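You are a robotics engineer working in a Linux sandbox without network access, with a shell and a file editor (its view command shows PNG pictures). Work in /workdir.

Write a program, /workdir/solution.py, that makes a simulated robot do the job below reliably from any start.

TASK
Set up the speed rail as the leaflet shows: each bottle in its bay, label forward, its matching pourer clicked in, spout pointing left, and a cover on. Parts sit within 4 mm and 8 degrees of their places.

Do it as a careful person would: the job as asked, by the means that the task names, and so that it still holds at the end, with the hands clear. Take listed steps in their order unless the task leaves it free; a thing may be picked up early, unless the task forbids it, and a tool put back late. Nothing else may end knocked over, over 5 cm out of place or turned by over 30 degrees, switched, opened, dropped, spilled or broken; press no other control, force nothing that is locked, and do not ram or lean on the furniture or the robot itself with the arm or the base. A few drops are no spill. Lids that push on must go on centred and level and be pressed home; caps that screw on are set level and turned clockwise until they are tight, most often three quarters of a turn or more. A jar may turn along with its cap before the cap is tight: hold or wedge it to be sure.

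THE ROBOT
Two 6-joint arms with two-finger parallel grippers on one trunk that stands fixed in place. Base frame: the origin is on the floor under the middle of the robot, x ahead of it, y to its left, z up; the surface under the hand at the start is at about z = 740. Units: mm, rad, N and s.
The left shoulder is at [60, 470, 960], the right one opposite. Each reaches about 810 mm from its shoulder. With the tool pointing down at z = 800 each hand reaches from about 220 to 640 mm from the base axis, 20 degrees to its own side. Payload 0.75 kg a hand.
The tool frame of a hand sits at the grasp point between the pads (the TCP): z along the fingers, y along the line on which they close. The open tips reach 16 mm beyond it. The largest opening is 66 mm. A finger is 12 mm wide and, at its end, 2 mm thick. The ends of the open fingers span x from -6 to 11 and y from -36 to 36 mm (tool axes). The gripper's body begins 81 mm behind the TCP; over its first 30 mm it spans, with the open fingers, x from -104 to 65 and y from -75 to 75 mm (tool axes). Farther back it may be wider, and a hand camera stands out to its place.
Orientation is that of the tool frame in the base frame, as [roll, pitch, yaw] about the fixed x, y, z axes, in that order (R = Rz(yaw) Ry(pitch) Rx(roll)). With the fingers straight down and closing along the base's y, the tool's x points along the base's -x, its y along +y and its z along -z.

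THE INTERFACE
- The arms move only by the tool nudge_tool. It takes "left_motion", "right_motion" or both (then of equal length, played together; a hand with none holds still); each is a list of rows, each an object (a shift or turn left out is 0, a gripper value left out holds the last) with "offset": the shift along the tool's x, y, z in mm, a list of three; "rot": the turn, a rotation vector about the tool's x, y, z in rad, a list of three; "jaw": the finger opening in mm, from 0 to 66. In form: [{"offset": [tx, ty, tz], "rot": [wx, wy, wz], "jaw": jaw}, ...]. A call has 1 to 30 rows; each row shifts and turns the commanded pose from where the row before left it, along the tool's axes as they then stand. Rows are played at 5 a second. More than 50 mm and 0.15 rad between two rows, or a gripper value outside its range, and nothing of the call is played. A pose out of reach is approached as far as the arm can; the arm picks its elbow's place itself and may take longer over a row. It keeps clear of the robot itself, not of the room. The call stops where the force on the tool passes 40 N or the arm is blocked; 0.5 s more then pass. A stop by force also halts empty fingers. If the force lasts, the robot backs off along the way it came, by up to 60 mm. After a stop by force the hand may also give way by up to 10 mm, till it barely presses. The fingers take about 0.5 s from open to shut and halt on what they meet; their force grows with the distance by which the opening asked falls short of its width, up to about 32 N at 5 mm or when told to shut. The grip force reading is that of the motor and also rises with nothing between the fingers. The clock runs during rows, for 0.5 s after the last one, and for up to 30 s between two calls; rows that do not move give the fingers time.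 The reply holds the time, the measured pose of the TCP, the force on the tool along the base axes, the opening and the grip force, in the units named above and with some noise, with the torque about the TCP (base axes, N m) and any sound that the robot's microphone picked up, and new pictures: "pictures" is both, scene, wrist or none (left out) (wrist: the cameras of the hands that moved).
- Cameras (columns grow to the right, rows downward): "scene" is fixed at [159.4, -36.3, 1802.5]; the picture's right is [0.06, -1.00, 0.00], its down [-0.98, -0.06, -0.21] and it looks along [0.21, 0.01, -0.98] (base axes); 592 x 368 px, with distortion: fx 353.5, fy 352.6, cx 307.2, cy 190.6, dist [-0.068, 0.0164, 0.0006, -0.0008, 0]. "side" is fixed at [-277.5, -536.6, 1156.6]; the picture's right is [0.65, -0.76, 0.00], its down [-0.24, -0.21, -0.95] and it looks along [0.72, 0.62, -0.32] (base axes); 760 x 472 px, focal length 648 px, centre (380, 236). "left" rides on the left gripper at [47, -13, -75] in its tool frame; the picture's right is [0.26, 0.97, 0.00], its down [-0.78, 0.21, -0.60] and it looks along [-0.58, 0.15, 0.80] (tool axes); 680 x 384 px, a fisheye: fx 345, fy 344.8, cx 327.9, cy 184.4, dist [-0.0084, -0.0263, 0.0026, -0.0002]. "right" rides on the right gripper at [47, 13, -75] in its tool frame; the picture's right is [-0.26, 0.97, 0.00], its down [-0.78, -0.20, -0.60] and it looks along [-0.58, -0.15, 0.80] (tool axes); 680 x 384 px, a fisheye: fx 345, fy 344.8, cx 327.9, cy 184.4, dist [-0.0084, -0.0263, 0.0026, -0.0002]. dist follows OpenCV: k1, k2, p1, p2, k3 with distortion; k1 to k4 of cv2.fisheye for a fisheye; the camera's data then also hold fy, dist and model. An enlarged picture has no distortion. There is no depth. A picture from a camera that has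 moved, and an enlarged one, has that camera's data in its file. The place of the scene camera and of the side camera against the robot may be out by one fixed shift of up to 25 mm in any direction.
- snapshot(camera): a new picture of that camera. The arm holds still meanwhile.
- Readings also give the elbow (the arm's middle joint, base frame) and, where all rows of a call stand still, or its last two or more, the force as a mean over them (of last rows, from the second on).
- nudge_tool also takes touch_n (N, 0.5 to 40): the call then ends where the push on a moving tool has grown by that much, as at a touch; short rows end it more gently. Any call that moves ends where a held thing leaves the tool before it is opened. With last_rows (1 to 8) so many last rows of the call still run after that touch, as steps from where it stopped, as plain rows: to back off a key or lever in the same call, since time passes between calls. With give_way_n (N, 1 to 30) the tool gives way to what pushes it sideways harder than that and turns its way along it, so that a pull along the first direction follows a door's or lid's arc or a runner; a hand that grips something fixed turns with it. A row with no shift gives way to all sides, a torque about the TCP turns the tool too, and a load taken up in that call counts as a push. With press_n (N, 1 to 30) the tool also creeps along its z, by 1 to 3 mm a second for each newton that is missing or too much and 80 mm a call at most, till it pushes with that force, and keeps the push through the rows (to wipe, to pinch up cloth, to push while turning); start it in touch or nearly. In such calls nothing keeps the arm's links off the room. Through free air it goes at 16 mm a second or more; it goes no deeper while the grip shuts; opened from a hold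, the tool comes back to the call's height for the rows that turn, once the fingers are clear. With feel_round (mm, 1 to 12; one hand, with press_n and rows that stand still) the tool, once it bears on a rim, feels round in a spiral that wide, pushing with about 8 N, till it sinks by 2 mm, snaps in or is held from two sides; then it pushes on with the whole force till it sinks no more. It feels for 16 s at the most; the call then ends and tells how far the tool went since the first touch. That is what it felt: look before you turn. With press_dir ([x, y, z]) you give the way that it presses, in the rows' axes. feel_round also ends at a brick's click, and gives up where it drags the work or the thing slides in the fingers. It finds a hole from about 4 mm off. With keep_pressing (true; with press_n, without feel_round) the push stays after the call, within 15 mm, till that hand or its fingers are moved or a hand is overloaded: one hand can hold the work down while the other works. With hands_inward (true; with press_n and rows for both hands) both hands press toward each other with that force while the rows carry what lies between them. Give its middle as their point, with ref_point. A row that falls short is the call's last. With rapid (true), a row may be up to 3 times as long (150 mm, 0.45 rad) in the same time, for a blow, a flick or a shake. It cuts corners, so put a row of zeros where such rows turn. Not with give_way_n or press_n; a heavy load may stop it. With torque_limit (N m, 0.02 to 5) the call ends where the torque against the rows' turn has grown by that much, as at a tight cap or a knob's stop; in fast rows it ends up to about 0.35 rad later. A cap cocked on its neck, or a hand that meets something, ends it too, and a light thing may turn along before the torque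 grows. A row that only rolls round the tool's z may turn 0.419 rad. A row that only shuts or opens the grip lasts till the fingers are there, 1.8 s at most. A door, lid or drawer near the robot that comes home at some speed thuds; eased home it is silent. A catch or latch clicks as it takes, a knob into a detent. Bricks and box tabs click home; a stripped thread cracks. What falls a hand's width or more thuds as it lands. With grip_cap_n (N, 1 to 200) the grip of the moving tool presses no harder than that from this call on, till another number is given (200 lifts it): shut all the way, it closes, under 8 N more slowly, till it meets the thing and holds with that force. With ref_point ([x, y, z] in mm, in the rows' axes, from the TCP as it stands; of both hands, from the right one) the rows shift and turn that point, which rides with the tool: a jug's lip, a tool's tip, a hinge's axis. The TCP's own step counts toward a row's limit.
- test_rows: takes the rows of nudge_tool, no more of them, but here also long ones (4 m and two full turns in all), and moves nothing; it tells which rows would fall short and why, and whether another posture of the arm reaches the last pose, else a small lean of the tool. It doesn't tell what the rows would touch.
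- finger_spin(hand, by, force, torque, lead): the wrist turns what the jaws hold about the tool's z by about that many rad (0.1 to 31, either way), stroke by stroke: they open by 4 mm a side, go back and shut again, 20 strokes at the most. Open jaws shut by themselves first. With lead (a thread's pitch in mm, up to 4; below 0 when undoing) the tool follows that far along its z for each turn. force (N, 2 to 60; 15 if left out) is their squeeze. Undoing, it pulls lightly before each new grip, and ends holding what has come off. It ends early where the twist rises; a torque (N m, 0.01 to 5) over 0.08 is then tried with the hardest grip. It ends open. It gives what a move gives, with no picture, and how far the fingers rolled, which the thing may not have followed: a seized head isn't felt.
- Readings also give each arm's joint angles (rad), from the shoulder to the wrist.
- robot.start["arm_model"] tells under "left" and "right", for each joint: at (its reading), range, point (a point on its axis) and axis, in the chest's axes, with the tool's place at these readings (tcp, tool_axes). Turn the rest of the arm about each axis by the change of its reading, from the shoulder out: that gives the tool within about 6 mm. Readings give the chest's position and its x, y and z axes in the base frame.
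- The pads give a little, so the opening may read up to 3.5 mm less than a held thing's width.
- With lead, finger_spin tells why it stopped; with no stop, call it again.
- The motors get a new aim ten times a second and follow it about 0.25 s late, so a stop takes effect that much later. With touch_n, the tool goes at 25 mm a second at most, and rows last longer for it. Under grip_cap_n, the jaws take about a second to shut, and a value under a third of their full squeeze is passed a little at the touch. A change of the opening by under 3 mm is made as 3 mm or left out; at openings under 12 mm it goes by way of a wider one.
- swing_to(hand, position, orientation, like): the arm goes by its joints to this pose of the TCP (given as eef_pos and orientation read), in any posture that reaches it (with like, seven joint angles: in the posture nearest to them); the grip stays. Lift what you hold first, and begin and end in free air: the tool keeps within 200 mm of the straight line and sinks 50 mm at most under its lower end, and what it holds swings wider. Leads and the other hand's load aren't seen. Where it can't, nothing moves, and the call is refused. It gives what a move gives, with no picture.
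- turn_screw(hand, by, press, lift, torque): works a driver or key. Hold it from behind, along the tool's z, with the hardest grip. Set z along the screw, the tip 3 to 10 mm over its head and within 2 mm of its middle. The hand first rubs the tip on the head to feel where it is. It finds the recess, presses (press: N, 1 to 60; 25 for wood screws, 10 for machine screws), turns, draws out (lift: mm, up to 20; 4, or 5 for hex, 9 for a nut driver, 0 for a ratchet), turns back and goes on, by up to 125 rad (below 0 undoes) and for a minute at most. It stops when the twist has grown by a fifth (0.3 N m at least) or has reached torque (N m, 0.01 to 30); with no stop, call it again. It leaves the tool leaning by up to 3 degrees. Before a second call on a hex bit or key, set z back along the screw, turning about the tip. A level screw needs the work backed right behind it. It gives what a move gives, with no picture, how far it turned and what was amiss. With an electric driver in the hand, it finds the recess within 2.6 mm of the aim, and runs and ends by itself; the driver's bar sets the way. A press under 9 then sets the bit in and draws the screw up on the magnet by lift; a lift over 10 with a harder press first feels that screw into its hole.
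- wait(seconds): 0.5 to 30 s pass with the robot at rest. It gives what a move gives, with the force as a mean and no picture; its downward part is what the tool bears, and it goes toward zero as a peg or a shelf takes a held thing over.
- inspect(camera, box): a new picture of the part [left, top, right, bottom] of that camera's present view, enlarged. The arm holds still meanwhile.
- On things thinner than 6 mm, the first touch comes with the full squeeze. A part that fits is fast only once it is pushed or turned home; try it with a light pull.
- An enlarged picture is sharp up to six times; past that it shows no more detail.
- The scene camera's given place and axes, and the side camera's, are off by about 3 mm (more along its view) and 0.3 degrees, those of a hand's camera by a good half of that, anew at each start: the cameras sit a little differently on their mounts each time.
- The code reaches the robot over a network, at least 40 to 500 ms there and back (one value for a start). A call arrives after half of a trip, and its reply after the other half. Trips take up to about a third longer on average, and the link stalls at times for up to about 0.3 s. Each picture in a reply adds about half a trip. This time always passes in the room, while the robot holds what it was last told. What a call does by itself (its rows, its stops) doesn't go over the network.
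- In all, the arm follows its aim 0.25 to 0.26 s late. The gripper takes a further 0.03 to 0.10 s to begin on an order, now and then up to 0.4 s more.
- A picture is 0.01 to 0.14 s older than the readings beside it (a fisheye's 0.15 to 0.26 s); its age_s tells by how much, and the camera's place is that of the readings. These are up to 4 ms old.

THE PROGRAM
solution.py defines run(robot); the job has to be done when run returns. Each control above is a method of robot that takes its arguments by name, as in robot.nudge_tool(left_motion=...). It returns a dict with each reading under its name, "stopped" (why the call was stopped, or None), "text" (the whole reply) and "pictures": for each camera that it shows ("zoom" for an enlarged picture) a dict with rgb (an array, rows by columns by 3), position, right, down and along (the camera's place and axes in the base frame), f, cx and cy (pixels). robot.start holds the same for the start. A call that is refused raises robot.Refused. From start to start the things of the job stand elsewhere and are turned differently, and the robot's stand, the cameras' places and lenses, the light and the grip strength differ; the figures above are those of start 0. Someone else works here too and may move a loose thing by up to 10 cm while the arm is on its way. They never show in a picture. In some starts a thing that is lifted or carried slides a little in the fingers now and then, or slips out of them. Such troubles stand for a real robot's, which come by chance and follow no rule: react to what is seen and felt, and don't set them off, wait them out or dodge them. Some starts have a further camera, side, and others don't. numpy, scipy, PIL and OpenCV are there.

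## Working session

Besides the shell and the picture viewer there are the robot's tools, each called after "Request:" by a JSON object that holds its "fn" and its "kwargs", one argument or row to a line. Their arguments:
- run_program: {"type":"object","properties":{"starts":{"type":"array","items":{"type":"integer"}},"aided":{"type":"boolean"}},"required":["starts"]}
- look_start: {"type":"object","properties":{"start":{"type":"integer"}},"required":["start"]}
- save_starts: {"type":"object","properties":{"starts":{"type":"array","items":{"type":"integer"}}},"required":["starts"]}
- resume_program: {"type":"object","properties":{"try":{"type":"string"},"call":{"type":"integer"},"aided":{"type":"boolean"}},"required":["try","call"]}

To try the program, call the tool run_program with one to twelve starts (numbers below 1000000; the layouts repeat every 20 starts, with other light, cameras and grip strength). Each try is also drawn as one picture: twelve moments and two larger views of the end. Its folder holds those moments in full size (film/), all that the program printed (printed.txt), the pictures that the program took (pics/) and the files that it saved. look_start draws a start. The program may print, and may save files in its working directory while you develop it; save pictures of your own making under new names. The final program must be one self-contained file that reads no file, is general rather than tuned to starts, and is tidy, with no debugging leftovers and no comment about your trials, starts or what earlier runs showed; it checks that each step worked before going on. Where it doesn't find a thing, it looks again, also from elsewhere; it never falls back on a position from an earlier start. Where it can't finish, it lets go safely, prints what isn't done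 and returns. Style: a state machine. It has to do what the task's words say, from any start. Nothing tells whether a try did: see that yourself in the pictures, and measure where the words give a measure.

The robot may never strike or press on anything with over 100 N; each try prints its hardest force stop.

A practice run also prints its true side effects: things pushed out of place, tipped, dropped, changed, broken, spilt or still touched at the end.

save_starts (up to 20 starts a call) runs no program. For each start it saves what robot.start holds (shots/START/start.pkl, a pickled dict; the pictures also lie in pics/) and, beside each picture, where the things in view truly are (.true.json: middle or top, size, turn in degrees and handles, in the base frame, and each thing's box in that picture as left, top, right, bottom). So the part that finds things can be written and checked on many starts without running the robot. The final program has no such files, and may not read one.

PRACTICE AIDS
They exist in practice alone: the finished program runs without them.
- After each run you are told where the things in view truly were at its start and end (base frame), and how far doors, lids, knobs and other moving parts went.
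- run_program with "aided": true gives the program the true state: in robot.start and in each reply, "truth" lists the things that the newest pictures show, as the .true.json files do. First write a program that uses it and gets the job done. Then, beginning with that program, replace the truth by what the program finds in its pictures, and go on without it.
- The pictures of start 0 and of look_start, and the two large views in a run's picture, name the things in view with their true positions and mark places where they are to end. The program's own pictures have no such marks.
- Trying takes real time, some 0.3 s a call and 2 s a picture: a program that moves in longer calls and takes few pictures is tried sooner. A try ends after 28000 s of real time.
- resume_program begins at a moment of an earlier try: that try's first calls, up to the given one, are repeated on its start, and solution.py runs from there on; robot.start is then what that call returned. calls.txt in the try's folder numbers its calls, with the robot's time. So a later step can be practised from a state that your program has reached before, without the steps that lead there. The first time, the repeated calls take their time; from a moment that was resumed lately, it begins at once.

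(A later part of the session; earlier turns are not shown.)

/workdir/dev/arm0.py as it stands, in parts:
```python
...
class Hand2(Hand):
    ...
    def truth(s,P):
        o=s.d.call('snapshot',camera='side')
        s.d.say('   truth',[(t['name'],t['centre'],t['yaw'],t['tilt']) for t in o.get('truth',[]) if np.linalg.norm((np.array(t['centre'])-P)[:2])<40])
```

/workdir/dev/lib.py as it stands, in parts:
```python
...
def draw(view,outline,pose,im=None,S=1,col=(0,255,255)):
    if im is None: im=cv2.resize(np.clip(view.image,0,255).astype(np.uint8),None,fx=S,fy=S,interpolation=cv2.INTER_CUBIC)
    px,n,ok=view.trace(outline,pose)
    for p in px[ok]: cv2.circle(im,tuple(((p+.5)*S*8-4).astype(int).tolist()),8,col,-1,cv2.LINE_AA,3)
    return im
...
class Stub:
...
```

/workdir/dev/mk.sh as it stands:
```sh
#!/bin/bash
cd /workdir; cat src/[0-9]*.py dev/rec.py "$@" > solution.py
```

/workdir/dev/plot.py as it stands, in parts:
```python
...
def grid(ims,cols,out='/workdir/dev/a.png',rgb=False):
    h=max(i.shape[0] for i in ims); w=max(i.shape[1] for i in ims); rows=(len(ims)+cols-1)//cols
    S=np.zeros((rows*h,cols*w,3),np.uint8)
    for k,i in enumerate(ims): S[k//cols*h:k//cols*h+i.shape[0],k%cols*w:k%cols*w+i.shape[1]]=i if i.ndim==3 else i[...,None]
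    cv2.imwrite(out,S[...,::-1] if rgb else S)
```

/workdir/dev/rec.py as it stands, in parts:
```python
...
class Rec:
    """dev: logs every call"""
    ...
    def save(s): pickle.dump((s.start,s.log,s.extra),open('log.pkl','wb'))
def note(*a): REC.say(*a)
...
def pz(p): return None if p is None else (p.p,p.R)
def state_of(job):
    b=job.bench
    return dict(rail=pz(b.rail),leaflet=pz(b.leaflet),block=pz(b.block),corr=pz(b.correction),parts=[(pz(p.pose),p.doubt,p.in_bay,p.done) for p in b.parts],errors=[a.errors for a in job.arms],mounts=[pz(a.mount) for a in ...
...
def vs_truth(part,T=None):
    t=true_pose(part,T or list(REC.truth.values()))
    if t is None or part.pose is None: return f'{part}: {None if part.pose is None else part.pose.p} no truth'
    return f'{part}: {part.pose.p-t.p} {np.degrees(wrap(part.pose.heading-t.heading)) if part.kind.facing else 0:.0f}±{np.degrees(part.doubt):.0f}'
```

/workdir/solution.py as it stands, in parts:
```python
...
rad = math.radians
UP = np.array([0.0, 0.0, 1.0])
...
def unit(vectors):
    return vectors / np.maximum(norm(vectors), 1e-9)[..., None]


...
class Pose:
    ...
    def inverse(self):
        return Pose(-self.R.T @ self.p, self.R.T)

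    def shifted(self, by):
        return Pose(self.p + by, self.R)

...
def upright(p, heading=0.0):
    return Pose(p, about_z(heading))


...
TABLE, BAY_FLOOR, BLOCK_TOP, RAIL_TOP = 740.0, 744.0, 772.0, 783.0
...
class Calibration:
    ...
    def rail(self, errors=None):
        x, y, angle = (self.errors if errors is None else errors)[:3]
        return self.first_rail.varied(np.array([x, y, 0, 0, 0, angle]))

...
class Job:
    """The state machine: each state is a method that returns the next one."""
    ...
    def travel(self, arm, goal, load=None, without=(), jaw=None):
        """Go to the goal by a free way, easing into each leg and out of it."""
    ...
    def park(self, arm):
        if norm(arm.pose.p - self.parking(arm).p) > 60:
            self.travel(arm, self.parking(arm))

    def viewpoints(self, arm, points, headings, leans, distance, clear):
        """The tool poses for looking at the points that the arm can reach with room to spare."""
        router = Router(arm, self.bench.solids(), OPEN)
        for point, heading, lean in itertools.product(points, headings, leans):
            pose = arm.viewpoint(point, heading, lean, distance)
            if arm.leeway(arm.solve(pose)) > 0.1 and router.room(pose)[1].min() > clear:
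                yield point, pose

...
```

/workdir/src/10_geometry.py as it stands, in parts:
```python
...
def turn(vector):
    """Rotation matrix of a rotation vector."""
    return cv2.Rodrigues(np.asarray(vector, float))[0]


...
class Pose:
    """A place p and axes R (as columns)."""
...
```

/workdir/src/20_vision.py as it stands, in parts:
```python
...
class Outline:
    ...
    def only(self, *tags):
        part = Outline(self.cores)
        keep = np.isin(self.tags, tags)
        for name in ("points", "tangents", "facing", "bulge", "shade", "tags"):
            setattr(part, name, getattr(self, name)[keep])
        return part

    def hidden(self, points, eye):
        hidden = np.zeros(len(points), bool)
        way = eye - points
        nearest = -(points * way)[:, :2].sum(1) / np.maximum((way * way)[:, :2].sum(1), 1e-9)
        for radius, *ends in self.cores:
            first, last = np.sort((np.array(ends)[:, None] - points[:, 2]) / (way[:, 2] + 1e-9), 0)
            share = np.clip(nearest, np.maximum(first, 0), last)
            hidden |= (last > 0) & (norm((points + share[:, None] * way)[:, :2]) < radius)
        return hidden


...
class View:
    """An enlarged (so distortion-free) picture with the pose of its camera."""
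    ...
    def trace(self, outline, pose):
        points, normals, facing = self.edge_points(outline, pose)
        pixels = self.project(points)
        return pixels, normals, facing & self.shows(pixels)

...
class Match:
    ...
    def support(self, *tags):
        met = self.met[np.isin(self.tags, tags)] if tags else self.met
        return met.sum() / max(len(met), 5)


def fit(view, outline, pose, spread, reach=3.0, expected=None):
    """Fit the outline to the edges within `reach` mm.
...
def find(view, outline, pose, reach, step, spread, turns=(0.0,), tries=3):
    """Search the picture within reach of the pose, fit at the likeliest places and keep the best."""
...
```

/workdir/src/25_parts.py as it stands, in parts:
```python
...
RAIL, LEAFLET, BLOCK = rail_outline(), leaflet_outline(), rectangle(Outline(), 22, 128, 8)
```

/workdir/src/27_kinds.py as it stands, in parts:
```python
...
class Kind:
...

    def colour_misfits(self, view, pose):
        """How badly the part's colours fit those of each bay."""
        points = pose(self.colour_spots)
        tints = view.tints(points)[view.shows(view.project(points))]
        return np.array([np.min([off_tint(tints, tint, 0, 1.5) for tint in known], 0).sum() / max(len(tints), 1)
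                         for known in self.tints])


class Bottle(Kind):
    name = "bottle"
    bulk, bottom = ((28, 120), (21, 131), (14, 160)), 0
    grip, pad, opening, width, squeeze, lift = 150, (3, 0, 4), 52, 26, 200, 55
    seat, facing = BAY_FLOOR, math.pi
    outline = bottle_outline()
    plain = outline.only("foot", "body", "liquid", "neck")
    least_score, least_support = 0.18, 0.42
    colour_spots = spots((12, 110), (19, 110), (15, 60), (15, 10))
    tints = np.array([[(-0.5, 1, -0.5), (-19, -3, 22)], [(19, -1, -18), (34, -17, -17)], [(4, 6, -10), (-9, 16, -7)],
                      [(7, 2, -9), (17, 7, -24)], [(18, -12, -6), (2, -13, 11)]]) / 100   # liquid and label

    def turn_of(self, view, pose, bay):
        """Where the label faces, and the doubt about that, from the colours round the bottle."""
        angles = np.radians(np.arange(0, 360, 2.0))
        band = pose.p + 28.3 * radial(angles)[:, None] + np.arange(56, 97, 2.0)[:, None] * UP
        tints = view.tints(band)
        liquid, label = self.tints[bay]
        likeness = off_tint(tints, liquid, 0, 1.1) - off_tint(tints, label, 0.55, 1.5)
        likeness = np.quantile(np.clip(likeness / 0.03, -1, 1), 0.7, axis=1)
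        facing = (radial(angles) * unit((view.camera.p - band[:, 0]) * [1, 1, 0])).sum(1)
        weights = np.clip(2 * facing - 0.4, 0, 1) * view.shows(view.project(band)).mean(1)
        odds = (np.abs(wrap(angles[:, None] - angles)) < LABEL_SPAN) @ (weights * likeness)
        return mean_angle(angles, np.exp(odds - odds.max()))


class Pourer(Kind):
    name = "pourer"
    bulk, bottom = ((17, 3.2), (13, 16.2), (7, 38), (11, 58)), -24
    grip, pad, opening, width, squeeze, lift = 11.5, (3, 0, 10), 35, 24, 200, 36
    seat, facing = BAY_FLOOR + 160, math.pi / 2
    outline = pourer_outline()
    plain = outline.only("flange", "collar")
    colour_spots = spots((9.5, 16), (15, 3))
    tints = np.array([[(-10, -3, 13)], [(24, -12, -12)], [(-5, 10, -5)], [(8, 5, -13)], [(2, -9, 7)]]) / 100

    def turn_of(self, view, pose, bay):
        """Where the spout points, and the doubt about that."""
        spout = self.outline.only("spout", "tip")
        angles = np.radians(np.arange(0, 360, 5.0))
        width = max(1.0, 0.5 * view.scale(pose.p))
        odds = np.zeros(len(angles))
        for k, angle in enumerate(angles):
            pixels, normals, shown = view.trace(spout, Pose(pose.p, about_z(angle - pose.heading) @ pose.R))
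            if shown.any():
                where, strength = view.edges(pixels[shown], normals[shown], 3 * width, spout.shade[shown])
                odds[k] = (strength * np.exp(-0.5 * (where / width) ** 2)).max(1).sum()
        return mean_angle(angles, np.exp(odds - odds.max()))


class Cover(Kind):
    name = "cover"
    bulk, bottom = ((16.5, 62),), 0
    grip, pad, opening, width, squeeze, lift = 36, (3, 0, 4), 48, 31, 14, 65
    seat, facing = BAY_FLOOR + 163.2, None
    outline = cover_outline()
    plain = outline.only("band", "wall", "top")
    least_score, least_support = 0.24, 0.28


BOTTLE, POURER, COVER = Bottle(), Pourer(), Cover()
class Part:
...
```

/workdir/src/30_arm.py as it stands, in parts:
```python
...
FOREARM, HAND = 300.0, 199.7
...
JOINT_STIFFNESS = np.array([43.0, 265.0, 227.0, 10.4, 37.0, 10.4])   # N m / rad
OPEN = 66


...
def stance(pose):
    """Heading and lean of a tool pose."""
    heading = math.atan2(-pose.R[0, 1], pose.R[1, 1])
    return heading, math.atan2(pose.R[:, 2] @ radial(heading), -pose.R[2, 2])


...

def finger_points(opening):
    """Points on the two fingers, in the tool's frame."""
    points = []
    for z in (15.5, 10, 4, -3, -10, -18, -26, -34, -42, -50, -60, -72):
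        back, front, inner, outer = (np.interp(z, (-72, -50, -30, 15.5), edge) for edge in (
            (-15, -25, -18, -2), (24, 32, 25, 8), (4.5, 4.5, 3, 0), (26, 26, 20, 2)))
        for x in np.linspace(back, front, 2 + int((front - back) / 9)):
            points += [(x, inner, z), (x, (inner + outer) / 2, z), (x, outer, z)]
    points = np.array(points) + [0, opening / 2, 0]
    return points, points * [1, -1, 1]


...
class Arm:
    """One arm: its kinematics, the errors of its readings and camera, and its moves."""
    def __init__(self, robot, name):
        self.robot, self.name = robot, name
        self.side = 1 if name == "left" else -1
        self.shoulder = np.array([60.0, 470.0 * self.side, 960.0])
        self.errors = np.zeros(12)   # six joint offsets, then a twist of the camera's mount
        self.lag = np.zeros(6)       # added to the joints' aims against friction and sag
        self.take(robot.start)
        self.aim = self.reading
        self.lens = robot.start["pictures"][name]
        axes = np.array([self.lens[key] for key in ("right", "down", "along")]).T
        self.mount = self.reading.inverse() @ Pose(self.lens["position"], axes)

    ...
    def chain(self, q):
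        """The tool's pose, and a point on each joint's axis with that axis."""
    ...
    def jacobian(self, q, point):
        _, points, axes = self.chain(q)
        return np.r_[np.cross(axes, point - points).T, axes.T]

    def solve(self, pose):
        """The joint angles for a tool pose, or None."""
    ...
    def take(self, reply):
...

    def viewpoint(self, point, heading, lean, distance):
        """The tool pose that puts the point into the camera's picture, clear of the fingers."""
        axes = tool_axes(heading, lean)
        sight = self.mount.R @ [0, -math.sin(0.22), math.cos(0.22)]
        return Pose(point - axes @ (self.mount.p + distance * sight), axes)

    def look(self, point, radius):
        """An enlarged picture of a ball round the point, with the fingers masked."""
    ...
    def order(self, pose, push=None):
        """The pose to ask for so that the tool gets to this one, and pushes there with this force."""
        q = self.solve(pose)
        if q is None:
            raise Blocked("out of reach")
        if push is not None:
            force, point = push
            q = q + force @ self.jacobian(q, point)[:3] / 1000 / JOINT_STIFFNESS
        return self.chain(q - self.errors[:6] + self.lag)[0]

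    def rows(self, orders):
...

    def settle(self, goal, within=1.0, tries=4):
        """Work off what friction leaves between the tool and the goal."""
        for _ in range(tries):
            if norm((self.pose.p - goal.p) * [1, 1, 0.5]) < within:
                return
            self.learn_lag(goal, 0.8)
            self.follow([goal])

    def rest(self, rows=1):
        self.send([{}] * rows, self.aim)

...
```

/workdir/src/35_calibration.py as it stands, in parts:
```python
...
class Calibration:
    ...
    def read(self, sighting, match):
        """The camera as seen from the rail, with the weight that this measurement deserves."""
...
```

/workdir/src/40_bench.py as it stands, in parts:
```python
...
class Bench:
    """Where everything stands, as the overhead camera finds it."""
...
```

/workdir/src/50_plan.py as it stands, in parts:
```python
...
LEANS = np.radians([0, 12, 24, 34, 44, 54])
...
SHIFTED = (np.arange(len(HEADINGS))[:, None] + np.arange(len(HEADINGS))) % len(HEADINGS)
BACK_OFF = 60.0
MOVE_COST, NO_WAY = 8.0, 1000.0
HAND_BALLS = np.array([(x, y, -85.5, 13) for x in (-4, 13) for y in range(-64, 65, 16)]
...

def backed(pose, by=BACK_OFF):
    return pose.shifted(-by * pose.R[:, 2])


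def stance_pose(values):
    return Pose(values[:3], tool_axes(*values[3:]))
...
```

```bash
cd /workdir; cat > dev/t.py <<'E'
exec(open('/workdir/dev/lib.py').read())
st,log,ex=pickle.load(open('runs/015_start4/log.pkl','rb'))
arms={n:Arm(Stub(st),n) for n in('left','right')}
for i,(name,tag,k,o) in enumerate(log):
    for n,a in arms.items():
        if name=='swing_to' and k['hand']==n: a.aim=Pose(k['position'],Rotation.from_euler('xyz',k['orientation']).as_matrix()); a.take(o)
        elif name=='nudge_tool' and n+'_motion' in k:
            for r in k[n+'_motion']: a.aim=a.aim@Pose(r.get('offset',[0,0,0]),turn(r.get('rot',[0,0,0])))
            a.take(o)
        else: continue
        print(i,n,len(k.get(n+'_motion',[])),a.aim.p.round(),a.reading.p-a.aim.p,np.degrees(a.q_read-a.solve(a.aim)),a.force)
print(log[30][3]['text'])
E
python dev/t.py
```

```text
0 left 4 [ 330.  330. 1120.] [ 3.3 -2.5 -4. ] [ 0.16  0.71  0.03 -0.05 -0.63  0.24] [ 7.3 -3.   3.2]
1 left 0 [ 170.  700. 1120.] [ 1.8  2.5 -4.3] [ 0.22  1.   -0.03 -0.13 -0.05  0.01] [2.9 6.1 3.9]
2 right 7 [ 330. -330. 1120.] [ 2.1  0.6 -3. ] [-0.29  0.3   0.27  0.33 -0.59 -0.24] [7.6 4.2 3.7]
3 right 0 [ 170. -700. 1120.] [ 2.  -2.3 -4.5] [ 0.26  1.04 -0.04 -0.11 -0.01  0.04] [ 2.9 -5.8  3.4]
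28 left 29 [466. 155. 962.] [-1.98  3.82 -8.27] [-0.12  0.27  1.02 -0.23 -0.18  0.44] [-8.7  7.  -2.9]
29 left 1 [466. 155. 962.] [-1.88  3.52 -8.17] [-0.1   0.28  1.   -0.23 -0.24  0.45] [-9.4  7.1 -2.4]
31 left 16 [444.  90. 904.] [-2.    3.22 -8.62] [-0.14  0.2   1.21  0.37 -0.51 -0.12] [-7.9 12.3 -0.4]
32 left 1 [444.  90. 904.] [-1.9   3.12 -8.62] [-0.14  0.26  1.1   0.37 -0.45 -0.15] [-7.6 12.8 -0.1]
34 left 30 [568. 266. 907.] [-3.77 -0.54 -8.42] [ 0.18  0.14  1.34 -0.09 -0.68 -0.02] [-14.1   1.9  -0.4]
35 left 1 [568. 266. 907.] [-3.57 -0.54 -8.52] [ 0.18  0.18  1.29 -0.1  -0.68 -0.02] [-13.9   1.8   0.1]
37 left 17 [394. 253. 905.] [-0.01  1.08 -8.92] [-0.22  1.36 -0.1   0.4  -0.14 -0.43] [ 6.7 -5.  -3.3]
38 left 1 [394. 253. 905.] [-0.21  1.28 -8.92] [-0.2   1.33 -0.08  0.35 -0.07 -0.46] [ 6.5 -4.1 -3.3]
40 left 9 [457. 236. 905.] [-4.39  0.72 -6.5 ] [ 0.24  0.29  0.69 -0.36 -0.18  0.67] [-7.2  2.1  0.2]
41 left 1 [457. 236. 905.] [-4.29  0.62 -6.4 ] [ 0.23  0.3   0.65 -0.36 -0.14  0.68] [-6.3  2.1  0. ]
43 left 17 [498. 167. 980.] [-2.22  0.12 -7.47] [ 0.21  0.16  1.16 -0.23 -0.49  0.1 ] [-13.7   8.5  -4.4]
44 left 1 [498. 167. 980.] [-2.22  0.12 -7.47] [ 0.21  0.17  1.13 -0.23 -0.46  0.1 ] [-13.6   8.1  -4.2]
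46 left 16 [508. 152. 980.] [-0.78  1.72 -8.13] [-0.06  0.36  0.91 -0.1  -0.17  0.24] [-7.   6.2 -1.6]
47 left 1 [508. 152. 980.] [-0.78  1.72 -8.23] [-0.06  0.37  0.92 -0.1  -0.18  0.24] [-7.2  4.7 -0.6]
49 left 10 [417. 195. 904.] [ -1.56   1.72 -11.9 ] [-0.17  1.57 -0.35  0.43  0.95 -0.34] [ 7.1 -4.6 -2.8]
50 left 1 [417. 195. 904.] [ -1.76   1.92 -11.9 ] [-0.17  1.53 -0.3   0.43  0.94 -0.34] [ 7.3 -5.2 -3. ]
52 left 29 [ 168.  696. 1118.] [-0.62 -2.14 -3.85] [ 0.08  0.05  0.73  0.01  0.14 -0.23] [-1.8 -4.6 -5.9]
53 right 30 [433. -35. 939.] [-1.27 -4.34 -8.7 ] [-0.06  0.25  1.   -0.41 -0.13  0.5 ] [-7.3 -9.9 -0.6]
54 right 3 [439. -21. 936.] [ -1.37  -5.03 -10.45] [-0.17  0.35  1.08 -0.14 -0.05  0.39] [-6.8 -9.3  0.4]
55 right 1 [439. -21. 936.] [ -1.37  -4.13 -10.35] [-0.12  0.42  0.96 -0.13 -0.1   0.46] [-7.2 -9.3 -0.6]
57 right 12 [408.  25. 900.] [-0.76 -3.15 -9.03] [-0.19 -0.09  1.73  0.38 -0.68 -0.11] [ -8.3 -17.1  -0.9]
58 right 1 [408.  25. 900.] [-0.76 -3.05 -8.93] [-0.17 -0.03  1.62  0.34 -0.62 -0.12] [ -7.9 -17.4  -0.9]
60 right 21 [ 522. -154.  970.] [-1.55 -1.2  -9.13] [ 0.02  0.61  0.53 -0.14  0.05  0.12] [-13.5  -7.   -3.5]
61 right 1 [ 522. -154.  970.] [-1.45 -1.2  -9.03] [ 0.01  0.62  0.51 -0.14  0.06  0.12] [-12.9  -6.3  -3.4]
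63 right 14 [396. -96. 907.] [  0.34  -1.03 -10.38] [-0.23  1.29 -0.25  0.7   0.03 -0.93] [ 3.8  4.6 -1.1]
64 right 1 [396. -96. 907.] [  0.24  -1.23 -10.48] [-0.24  1.27 -0.21  0.7   0.02 -0.92] [ 4.   4.2 -0.9]
66 right 9 [465. -82. 915.] [-4.74 -3.04 -8.98] [ 0.22  0.19  1.07 -0.68 -0.2   0.64] [-9.  -4.8  0.7]
67 right 1 [465. -82. 915.] [-4.44 -2.94 -8.98] [ 0.17  0.23  0.99 -0.57 -0.13  0.63] [-9.3 -5.9  0. ]
69 right 12 [413. -32. 934.] [-1.15 -3.07 -8.65] [-0.12  0.57  0.48  0.17  0.22  0.01] [ -5.9 -11.4  -0.6]
70 right 1 [413. -32. 934.] [-1.05 -2.97 -8.75] [-0.12  0.6   0.44  0.17  0.23  0.  ] [ -6.  -11.4  -0.6]
72 right 4 [449. -29. 964.] [-1.73 -0.93 -9.46] [ 0.14  0.55  0.69 -0.19  0.    0.14] [-12.4 -14.1  -3.9]
73 right 1 [449. -29. 964.] [-1.83 -0.73 -9.46] [ 0.15  0.61  0.58 -0.19  0.05  0.15] [-10.3 -12.9  -3.2]
75 right 13 [463.  29. 914.] [ -2.94  -1.52 -18.7 ] [ 0.13  1.6  -0.03 -0.26  0.51 -0.  ] [-0.2 -1.2 -1.8]
76 right 1 [463.  29. 914.] [ -2.04  -1.72 -18.4 ] [ 0.02  1.63 -0.12 -0.07  0.51  0.  ] [-0.9 -0.5 -2.3]
78 right 30 [ 204. -629. 1100.] [-0.47  3.27 -2.23] [ 0.84 -0.13  0.47 -0.43  0.32  0.71] [-2.1  3.4 -5.3]
79 right 7 [ 180. -694. 1121.] [-0.29  2.3  -4.19] [ 0.34 -0.14  0.92 -0.22 -0.18  0.26] [-1.2  5.2 -5.3]
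1.34 times; it has an f, cx and cy of its own
```

```bash
cd /workdir; python - <<'E'
p='/workdir/src/30_arm.py'; s=open(p).read()
s=s.replace('''OPEN = 66
''','''SAG = 6.5   # N at the wrist, as which the shoulder and the elbow give way
OPEN = 66
''')
s=s.replace('''        self.take(robot.start)
''','''        self.weight = 0.0            # of what the hand holds, in N
        self.take(robot.start)
''')
s=s.replace('''        if push is not None:
            force, point = push
            q = q + force @ self.jacobian(q, point)[:3] / 1000 / JOINT_STIFFNESS
        return self.chain(q - self.errors[:6] + self.lag)[0]
''','''        loads = [(SAG * UP, backed(pose, HAND).p), (self.weight * UP, pose.p), push or (0 * UP, pose.p)]
        torques = sum(force @ self.jacobian(q, point)[:3] for force, point in loads) / 1000
        return self.chain(q + torques / JOINT_STIFFNESS - self.errors[:6] + self.lag)[0]
''')
s=s.replace('''def finger_points(opening):''','''def backed(pose, by=BACK_OFF):
    return pose.shifted(-by * pose.R[:, 2])


def finger_points(opening):''')
s=s.replace('''OPEN = 66
''','''OPEN, BACK_OFF = 66, 60.0
''')
s=s.replace('''    def viewpoint(self, point, heading, lean, distance):''','''    def viewpoint(self, point, heading, lean, distance, aside=0.0):''')
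s=s.replace('''        sight = self.mount.R @ [0, -math.sin(0.22), math.cos(0.22)]
''','''        sight = unit(np.array([-0.4, 0.15 * self.side, 1]) if not aside else np.array([-0.3, aside, 1]))
''')
s=s.replace('''within=1.0, tries=4''','''within=1.0, tries=6''')
open(p,'w').write(s)
p='/workdir/src/50_plan.py'; s=open(p).read()
s=s.replace('''def backed(pose, by=BACK_OFF):
    return pose.shifted(-by * pose.R[:, 2])


''','').replace('BACK_OFF = 60.0\n','')
open(p,'w').write(s)

p='/workdir/src/27_kinds.py'; s=open(p).read()
s=s.replace('''    def colour_misfits(self, view, pose):''','''    def locate(self, view, pose, bay, reach):
        """Find the part standing within reach of the pose: its match and the doubt about its heading, or None."""
        sunk = self is BOTTLE and pose.p[2] > TABLE + 2.5
        spread = [10, 10, 2.5, 0.006, 0.006, 0.1]
        match = find(view, self.plain.without("foot" * sunk), pose, reach, self.step, spread)
        doubt = math.pi
        if self.facing:
            heading, doubt = self.turn_of(view, match.pose, bay)
            if doubt < rad(20):
                expected = upright(pose.p, heading)
                match = fit(view, self.outline.without("foot" * sunk), upright(match.pose.p, heading), spread, 1.5, expected)
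                doubt = min(doubt + rad(2), rad(2) if match.support(self.mark) > 0.5 else math.pi)
            else:
                match.pose = upright(match.pose.p, heading)
            misfits = self.colour_misfits(view, match.pose)
            if misfits[bay] > misfits.min() + 0.02:
                return None
        sketch(view, self.outline, match, f"{self.name} {np.degrees(doubt):.0f}")
        return (match, doubt) if match.support(*self.sure) > 0.4 else None

    def colour_misfits(self, view, pose):''')
s=s.replace('''    least_score, least_support = 0.18, 0.42
''','''    sure, mark, step, middle, size = ("body", "liquid"), "seam", 2.5, 95, 105
    least_score, least_support = 0.18, 0.42
''')
s=s.replace('''    plain = outline.only("flange", "collar")
''','''    plain = outline.only("flange", "collar")
    sure, mark, step, middle, size = ("flange",), "tip", 1.2, 22, 50
''')
s=s.replace('''    least_score, least_support = 0.24, 0.28
''','''    sure, step, middle, size = ("band",), 1.5, 24, 55
    least_score, least_support = 0.24, 0.28
''')
s=s.replace('''    seat, facing = BAY_FLOOR, math.pi
''','''    seat, facing, weight = BAY_FLOOR, math.pi, 3.5
''').replace("seat, facing = BAY_FLOOR + 160, math.pi / 2","seat, facing, weight = BAY_FLOOR + 160, math.pi / 2, 0.2").replace("seat, facing = BAY_FLOOR + 163.2, None","seat, facing, weight = BAY_FLOOR + 163.2, None, 0.1")
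open(p,'w').write(s)
p='/workdir/src/20_vision.py'; s=open(p).read()
s=s.replace('''    def hidden(self, points, eye):''','''    def without(self, *tags):
        return self.only(*set(self.tags) - set(tags))

    def hidden(self, points, eye):''')
open(p,'w').write(s)
E
cat >> dev/rec.py <<'E'
import os
def sketch(view,outline,match,label=''):
    os.makedirs('sk',exist_ok=True)
    im=np.clip(view.image,0,255).astype(np.uint8); im[view.free==0]//=2
    px,n,ok=view.trace(outline,match.pose)
    for p in px[ok]: cv2.circle(im,tuple((p*8).astype(int).tolist()),10,(0,255,255),-1,cv2.LINE_AA,3)
    txt=' '.join(f'{t}{match.support(t):.2f}' for t in dict.fromkeys(match.tags.tolist()))
    cv2.putText(im,f'{REC.n} {label}',(3,22),0,.8,(255,0,0),2); cv2.putText(im,txt,(3,im.shape[0]-8),0,.55,(255,0,255),2)
    k=len(os.listdir('sk')); cv2.imwrite(f'sk/{REC.n:04d}_{k}.jpg',im[...,::-1]); note('  see',label,txt)
    REC.extra.append((REC.n,label,pz(view.camera),pz(match.pose)))
E
cat > dev/e13.py <<'E'
def examine(job, part, arms, near=None, tries=3):
    kind = part.kind
    rng=np.random.default_rng(1)
    for arm in arms:
        V=list(job.viewpoints(arm,[part.pose([0,0,kind.middle])],np.radians(range(-160,161,20)),LEANS[:5],260 if kind is BOTTLE else 160,25))
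        if not V: continue
        pt,pose=V[rng.integers(len(V))]
        try: job.travel(arm,pose)
        except Blocked as e: note('blocked',e); continue
        arm.rest(); v=arm.look(pt,kind.size); r=kind.locate(v,part.pose,part.bay,15)
        q=Part(kind,part.bay)
        if r: q.pose,q.doubt=r[0].pose,r[1]
        note(arm.name,len(V),np.degrees(stance(pose)),'sag',arm.pose.p-pose.p,vs_truth(q),'| was',vs_truth(part)); return arm
def run(robot):
    robot=Rec(robot); job=Job(robot)
    try:
        st=job.prepare
        while st: t=time.process_time(); n=st.__name__; st=st(); note(n,time.process_time()-t)
        for p in job.bench.parts: note(vs_truth(p))
        b=job.bench; note('rail',b.rail.p,np.degrees(b.rail.heading),'leaflet',b.rail.inverse()(b.leaflet.p),np.degrees(b.leaflet.heading),'block',b.block and b.block.p,robot.truth.get('pourer block',{}).get('centre'))
        pickle.dump((state_of(job),robot.truth),open('state.pkl','wb'))
        for arm in job.arms:
            for p in b.parts:
                if p.pose and (p.pose.p[1]>20)==(arm.side>0): examine(job,p,[arm])
            job.park(arm)
    except Exception: note(traceback.format_exc())
    finally: robot.save()
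E
dev/mk.sh dev/e13.py; python -c "exec(open('solution.py').read())"
cat > dev/sk.py <<'E'
import sys,glob,cv2,numpy as np
# usage: sk.py run first last [size] [cols]
run=sys.argv[1]; a,b=int(sys.argv[2]),int(sys.argv[3]); S=int(sys.argv[4]) if len(sys.argv)>4 else 380; C=int(sys.argv[5]) if len(sys.argv)>5 else 5
fs=[f for f in sorted(glob.glob(f'/workdir/runs/{run}/sk/*.jpg')) if a<=int(f.split('/')[-1][:4])<=b]
sys.path.insert(0,'/workdir/dev'); from plot import grid
def fitin(im): k=S/max(im.shape[:2]); return cv2.resize(im,None,fx=k,fy=k,interpolation=cv2.INTER_AREA)
grid([fitin(cv2.imread(f)) for f in fs],C); print(len(fs))
E
```

```text
(no output)
```

Request:
{"fn": "run_program", "kwargs": {
  "starts": [0,5],
  "aided": true
}}

```text
start 0: the program ran to its end; ended at 157 s after 107 calls; force stops 0; side effects: none; picture: runs/016_start0/film.png
truly, at the start (base frame, mm): gin batch bottle middle [605.0, -235.0, 820.0], turned -22.0 degrees; dust cover middle [318.0, 90.0, 771.0], turned 146.0 degrees; rum batch bottle middle [412.0, 362.0, 820.0], turned 23.0 degrees; dust cover middle [365.0, 7.0, 771.0], turned 121.0 degrees; lime batch bottle middle [356.0, -255.0, 820.0], turned -109.0 degrees; dust cover middle [250.0, -121.0, 771.0], turned 132.0 degrees; syrup batch bottle middle [514.0, 360.0, 820.0], turned -89.0 degrees; dust cover middle [228.0, -62.0, 771.0], turned -92.0 degrees; berry batch bottle middle [285.0, 402.0, 820.0], turned 71.0 degrees; dust cover middle [271.0, -252.0, 771.0], turned -16.0 degrees; blue pourer middle [220.0, 125.0, 789.0], turned -60.0 degrees; red pourer middle [221.0, 21.0, 789.0], turned -140.0 degrees; green pourer middle [219.0, 229.0, 789.0], turned -15.0 degrees; yellow pourer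 middle [220.0, 177.0, 789.0], turned -90.0 degrees; purple pourer middle [220.0, 73.0, 789.0], turned -110.0 degrees; pourer block middle [220.0, 125.0, 756.0], turned -90.0 degrees
truly, at the end (base frame, mm): gin batch bottle middle [605.0, -235.0, 820.0], turned -22.0 degrees; dust cover middle [318.0, 90.0, 771.0], turned 146.0 degrees; rum batch bottle middle [412.0, 362.0, 820.0], turned 23.0 degrees; dust cover middle [365.0, 7.0, 771.0], turned 121.0 degrees; lime batch bottle middle [356.0, -255.0, 820.0], turned -109.0 degrees; dust cover middle [250.0, -121.0, 771.0], turned 132.0 degrees; syrup batch bottle middle [514.0, 360.0, 820.0], turned -89.0 degrees; dust cover middle [228.0, -62.0, 771.0], turned -92.0 degrees; berry batch bottle middle [285.0, 402.0, 820.0], turned 71.0 degrees; dust cover middle [271.0, -252.0, 771.0], turned -16.0 degrees; blue pourer middle [220.0, 125.0, 789.0], turned -60.0 degrees; red pourer middle [221.0, 21.0, 789.0], turned -140.0 degrees; green pourer middle [219.0, 229.0, 789.0], turned -15.0 degrees; yellow pourer middle [220.0, 177.0, 789.0], turned -90.0 degrees; purple pourer middle [220.0, 73.0, 789.0], turned -110.0 degrees; silver collar middle [345.0, 480.0, 750.0], turned 90.0 degrees

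start 5: the program ran to its end; ended at 147 s after 97 calls; force stops 0; side effects: none; picture: runs/016_start5/film.png
truly, at the start (base frame, mm): gin batch bottle middle [596.0, -290.0, 820.0], turned 33.0 degrees; dust cover middle [266.0, 21.0, 771.0], turned 95.0 degrees; rum batch bottle middle [475.0, 316.0, 820.0], turned 130.0 degrees; dust cover middle [278.0, -60.0, 771.0], turned -104.0 degrees; lime batch bottle middle [481.0, -308.0, 820.0], turned 155.0 degrees; dust cover middle [395.0, -251.0, 771.0], turned 89.0 degrees; syrup batch bottle middle [635.0, 265.0, 820.0], turned -121.0 degrees; dust cover middle [306.0, -173.0, 771.0], turned 62.0 degrees; berry batch bottle middle [276.0, 344.0, 820.0], turned 103.0 degrees; dust cover middle [400.0, -347.0, 771.0], turned 18.0 degrees; blue pourer middle [392.0, 9.0, 789.0], turned -66.0 degrees; red pourer middle [382.0, -94.0, 789.0], turned -146.0 degrees; green pourer middle [403.0, 113.0, 789.0], turned -21.0 degrees; yellow pourer middle [398.0, 61.0, 789.0], turned -96.0 degrees; purple pourer middle [387.0, -42.0, 789.0], turned -116.0 degrees; pourer block middle [392.0, 9.0, 756.0], turned -96.0 degrees
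truly, at the end (base frame, mm): gin batch bottle middle [596.0, -290.0, 820.0], turned 33.0 degrees; dust cover middle [266.0, 21.0, 771.0], turned 95.0 degrees; rum batch bottle middle [475.0, 316.0, 820.0], turned 130.0 degrees; dust cover middle [278.0, -60.0, 771.0], turned -104.0 degrees; lime batch bottle middle [481.0, -308.0, 820.0], turned 155.0 degrees; dust cover middle [395.0, -251.0, 771.0], turned 89.0 degrees; syrup batch bottle middle [635.0, 265.0, 820.0], turned -121.0 degrees; dust cover middle [306.0, -173.0, 771.0], turned 62.0 degrees; berry batch bottle middle [276.0, 344.0, 820.0], turned 103.0 degrees; dust cover middle [400.0, -347.0, 771.0], turned 18.0 degrees; blue pourer middle [392.0, 9.0, 789.0], turned -66.0 degrees; red pourer middle [382.0, -94.0, 789.0], turned -146.0 degrees; green pourer middle [403.0, 113.0, 789.0], turned -21.0 degrees; yellow pourer middle [398.0, 61.0, 789.0], turned -96.0 degrees; purple pourer middle [387.0, -42.0, 789.0], turned -116.0 degrees; silver collar middle [395.0, 430.0, 750.0], turned 90.0 degrees
```

```bash
cd /workdir; tail -n +17 runs/016_start0/out.txt; tail -n 22 runs/016_start5/out.txt | cut -c1-220
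```

```text
[80] cal right 44 [40. 34.] 0.67 8
[82] cal [0.94 2.19 2.62 7.01 1.37 1.43 2.92 2.16 3.85 4.04 5.23 5.51 2.93 3.3  5.97 3.29 4.91] [11.59 -4.58 -2.49 -0.   -0.    0.01] [array([-0.92, -0.34,  0.  ,  1.19,  0.67, -3.78]), array([-0.16,  0.15, -0.59,  1.47, -1.19, -1.5 ])] [array([-1.58, -1.36, -0.92]), array([ 0.94,  0.8 , -1.64])]
[83] calibrate 7.44
[104] survey 3.47
[104] gin bottle: [5.83 3.58 0.43] 0±3
[104] rum bottle: [0.07 3.26 1.02] -1±3
[104] lime bottle: [5.09 2.04 0.42] -3±7
[104] syrup bottle: [0.47 4.27 0.12] 2±3
[104] berry bottle: [0.09 3.24 0.35] -1±3
[104] gin pourer: [1.77 1.88 0.39] 0±1
[104] rum pourer: [2.3  1.68 0.98] 0±6
[104] lime pourer: [1.05 1.99 0.68] 0±1
[104] syrup pourer: [ 0.85  1.95 -0.38] 0±9
[104] berry pourer: [2.41 1.67 0.85] 0±14
[104] gin cover: [ 1.7   2.51 -0.33] 0±180
[104] rum cover: [3.86 0.71 0.07] 0±180
[104] lime cover: [ 1.58  3.09 -0.13] 0±180
[104] syrup cover: [3.73 2.17 0.2 ] 0±180
[104] berry cover: [ 5.31  1.07 -0.21] 0±180
[104] rail [462.58  43.26 783.  ] 0.48 leaflet [ 86.26  56.02 -34.43] -6.81 block [221.75 127.   772.  ] [220.0, 125.0, 756.0]
[107] Traceback (most recent call last):
  File "solution.py", line 1396, in run
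    if p.pose and (p.pose.p[1]>20)==(arm.side>0): examine(job,p,[arm])
                                                  ~~~~~~~^^^^^^^^^^^^^
  File "solution.py", line 1382, in examine
    arm.rest(); v=arm.look(pt,kind.size); r=kind.locate(v,part.pose,part.bay,15)
                                            ~~~~~~~~~~~^^^^^^^^^^^^^^^^^^^^^^^^^
  File "solution.py", line 465, in locate
    match = find(view, self.plain.without("foot" * sunk), pose, reach, self.step, spread)
                                          ~~~~~~~^~~~~~
TypeError: can't multiply sequence by non-int of type 'numpy.bool'

[94] rum pourer: None no truth
[94] lime pourer: None no truth
[94] syrup pourer: None no truth
[94] berry pourer: None no truth
[94] gin cover: [ 7.03  0.38 -0.39] 0±180
[94] rum cover: [ 7.88 -0.06 -0.44] 0±180
[94] lime cover: [ 6.19  1.48 -0.27] 0±180
[94] syrup cover: [ 6.66  0.82 -0.2 ] 0±180
[94] berry cover: [ 6.84  1.08 -0.16] 0±180
[94] rail [516.97  -8.93 783.  ] 0.06 leaflet [ 95.     7.57 -34.63] -3.1 block [208.86   2.49 772.  ] [392.0, 9.0, 756.0]
[97] Traceback (most recent call last):
  File "solution.py", line 1396, in run
    if p.pose and (p.pose.p[1]>20)==(arm.side>0): examine(job,p,[arm])
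                                                  ~~~~~~~^^^^^^^^^^^^^
  File "solution.py", line 1382, in examine
    arm.rest(); v=arm.look(pt,kind.size); r=kind.locate(v,part.pose,part.bay,15)
                                            ~~~~~~~~~~~^^^^^^^^^^^^^^^^^^^^^^^^^
  File "solution.py", line 465, in locate
    match = find(view, self.plain.without("foot" * sunk), pose, reach, self.step, spread)
                                          ~~~~~~~^~~~~~
TypeError: can't multiply sequence by non-int of type 'numpy.bool'
```

```bash
cd /workdir; cat >> dev/lib.py <<'E'
def sketch(*a): pass
def note(*a): pass
def up(p): return None if p is None else Pose(*p)
class Run:
    def __init__(s,name):
        s.dir=f'/workdir/runs/{name}'; s.start,s.log,s.extra=pickle.load(open(s.dir+'/log.pkl','rb'))
        fs=sorted(glob.glob(s.dir+'/pics/*_zoom.png'),key=lambda f:int(f.split('/')[-1].split('_')[0])); idx=[i+1 for i,e in enumerate(s.log) if e[0]=='inspect']
        s.files=dict(zip(idx,fs[-len(idx):]))
    def pic(s,n):
        f=s.files[n]; d=json.load(open(f[:-4]+'.json')); d=d.get('camera',d) if isinstance(d.get('camera'),dict) else d; d['rgb']=cv2.imread(f)[...,::-1].copy(); return d
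    def view(s,n,corr=Pose()): return View(s.pic(n),corr)
    def state(s): return pickle.load(open(s.dir+'/state.pkl','rb'))
def bench_of(S,start=None):
    b=Bench(Stub(start)); b.rail,b.leaflet,b.block,b.correction=map(up,(S['rail'],S['leaflet'],S['block'],S['corr']))
    for p,(ps,d,i,dn) in zip(b.parts,S['parts']): p.pose,p.doubt,p.in_bay,p.done=up(ps),d,i,dn
    return b
E
cat > dev/t.py <<'E'
exec(open('/workdir/dev/lib.py').read())
R=Run('016_start5'); print(list(R.files)); print({k:v for k,v in R.pic(5).items() if k!='rgb'})
b=bench_of(R.state()[0]); ims=[]
n=[n for n in R.files if n>70]
for k,O,p in ((n[0],LEAFLET,b.leaflet),(n[1],BLOCK,b.block),(n[2],BLOCK,b.block),(n[3],BLOCK,b.block)):
    ims.append(draw(R.view(k,b.correction),O,p))
grid(ims,2,rgb=True)
E
python dev/t.py
```

```text
[5, 6, 7, 8, 9, 10, 11, 12, 13, 14, 15, 16, 17, 18, 19, 20, 21, 22, 23, 27, 30, 33, 36, 39, 42, 45, 48, 54, 57, 60, 63, 66, 69, 72, 75, 78, 79, 80, 81, 82, 83, 84, 85, 86, 87, 88, 89, 90, 91, 92, 93, 94, 97]
{'position': [128.4, -144.8, 1757.2], 'right': [0.4406, -0.8977, 0.0], 'down': [-0.8476, -0.416, -0.3294], 'along': [0.2957, 0.1451, -0.9442], 'f': 555.8, 'cx': 277.8, 'cy': 218.0, 'age_s': 0.07}
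```

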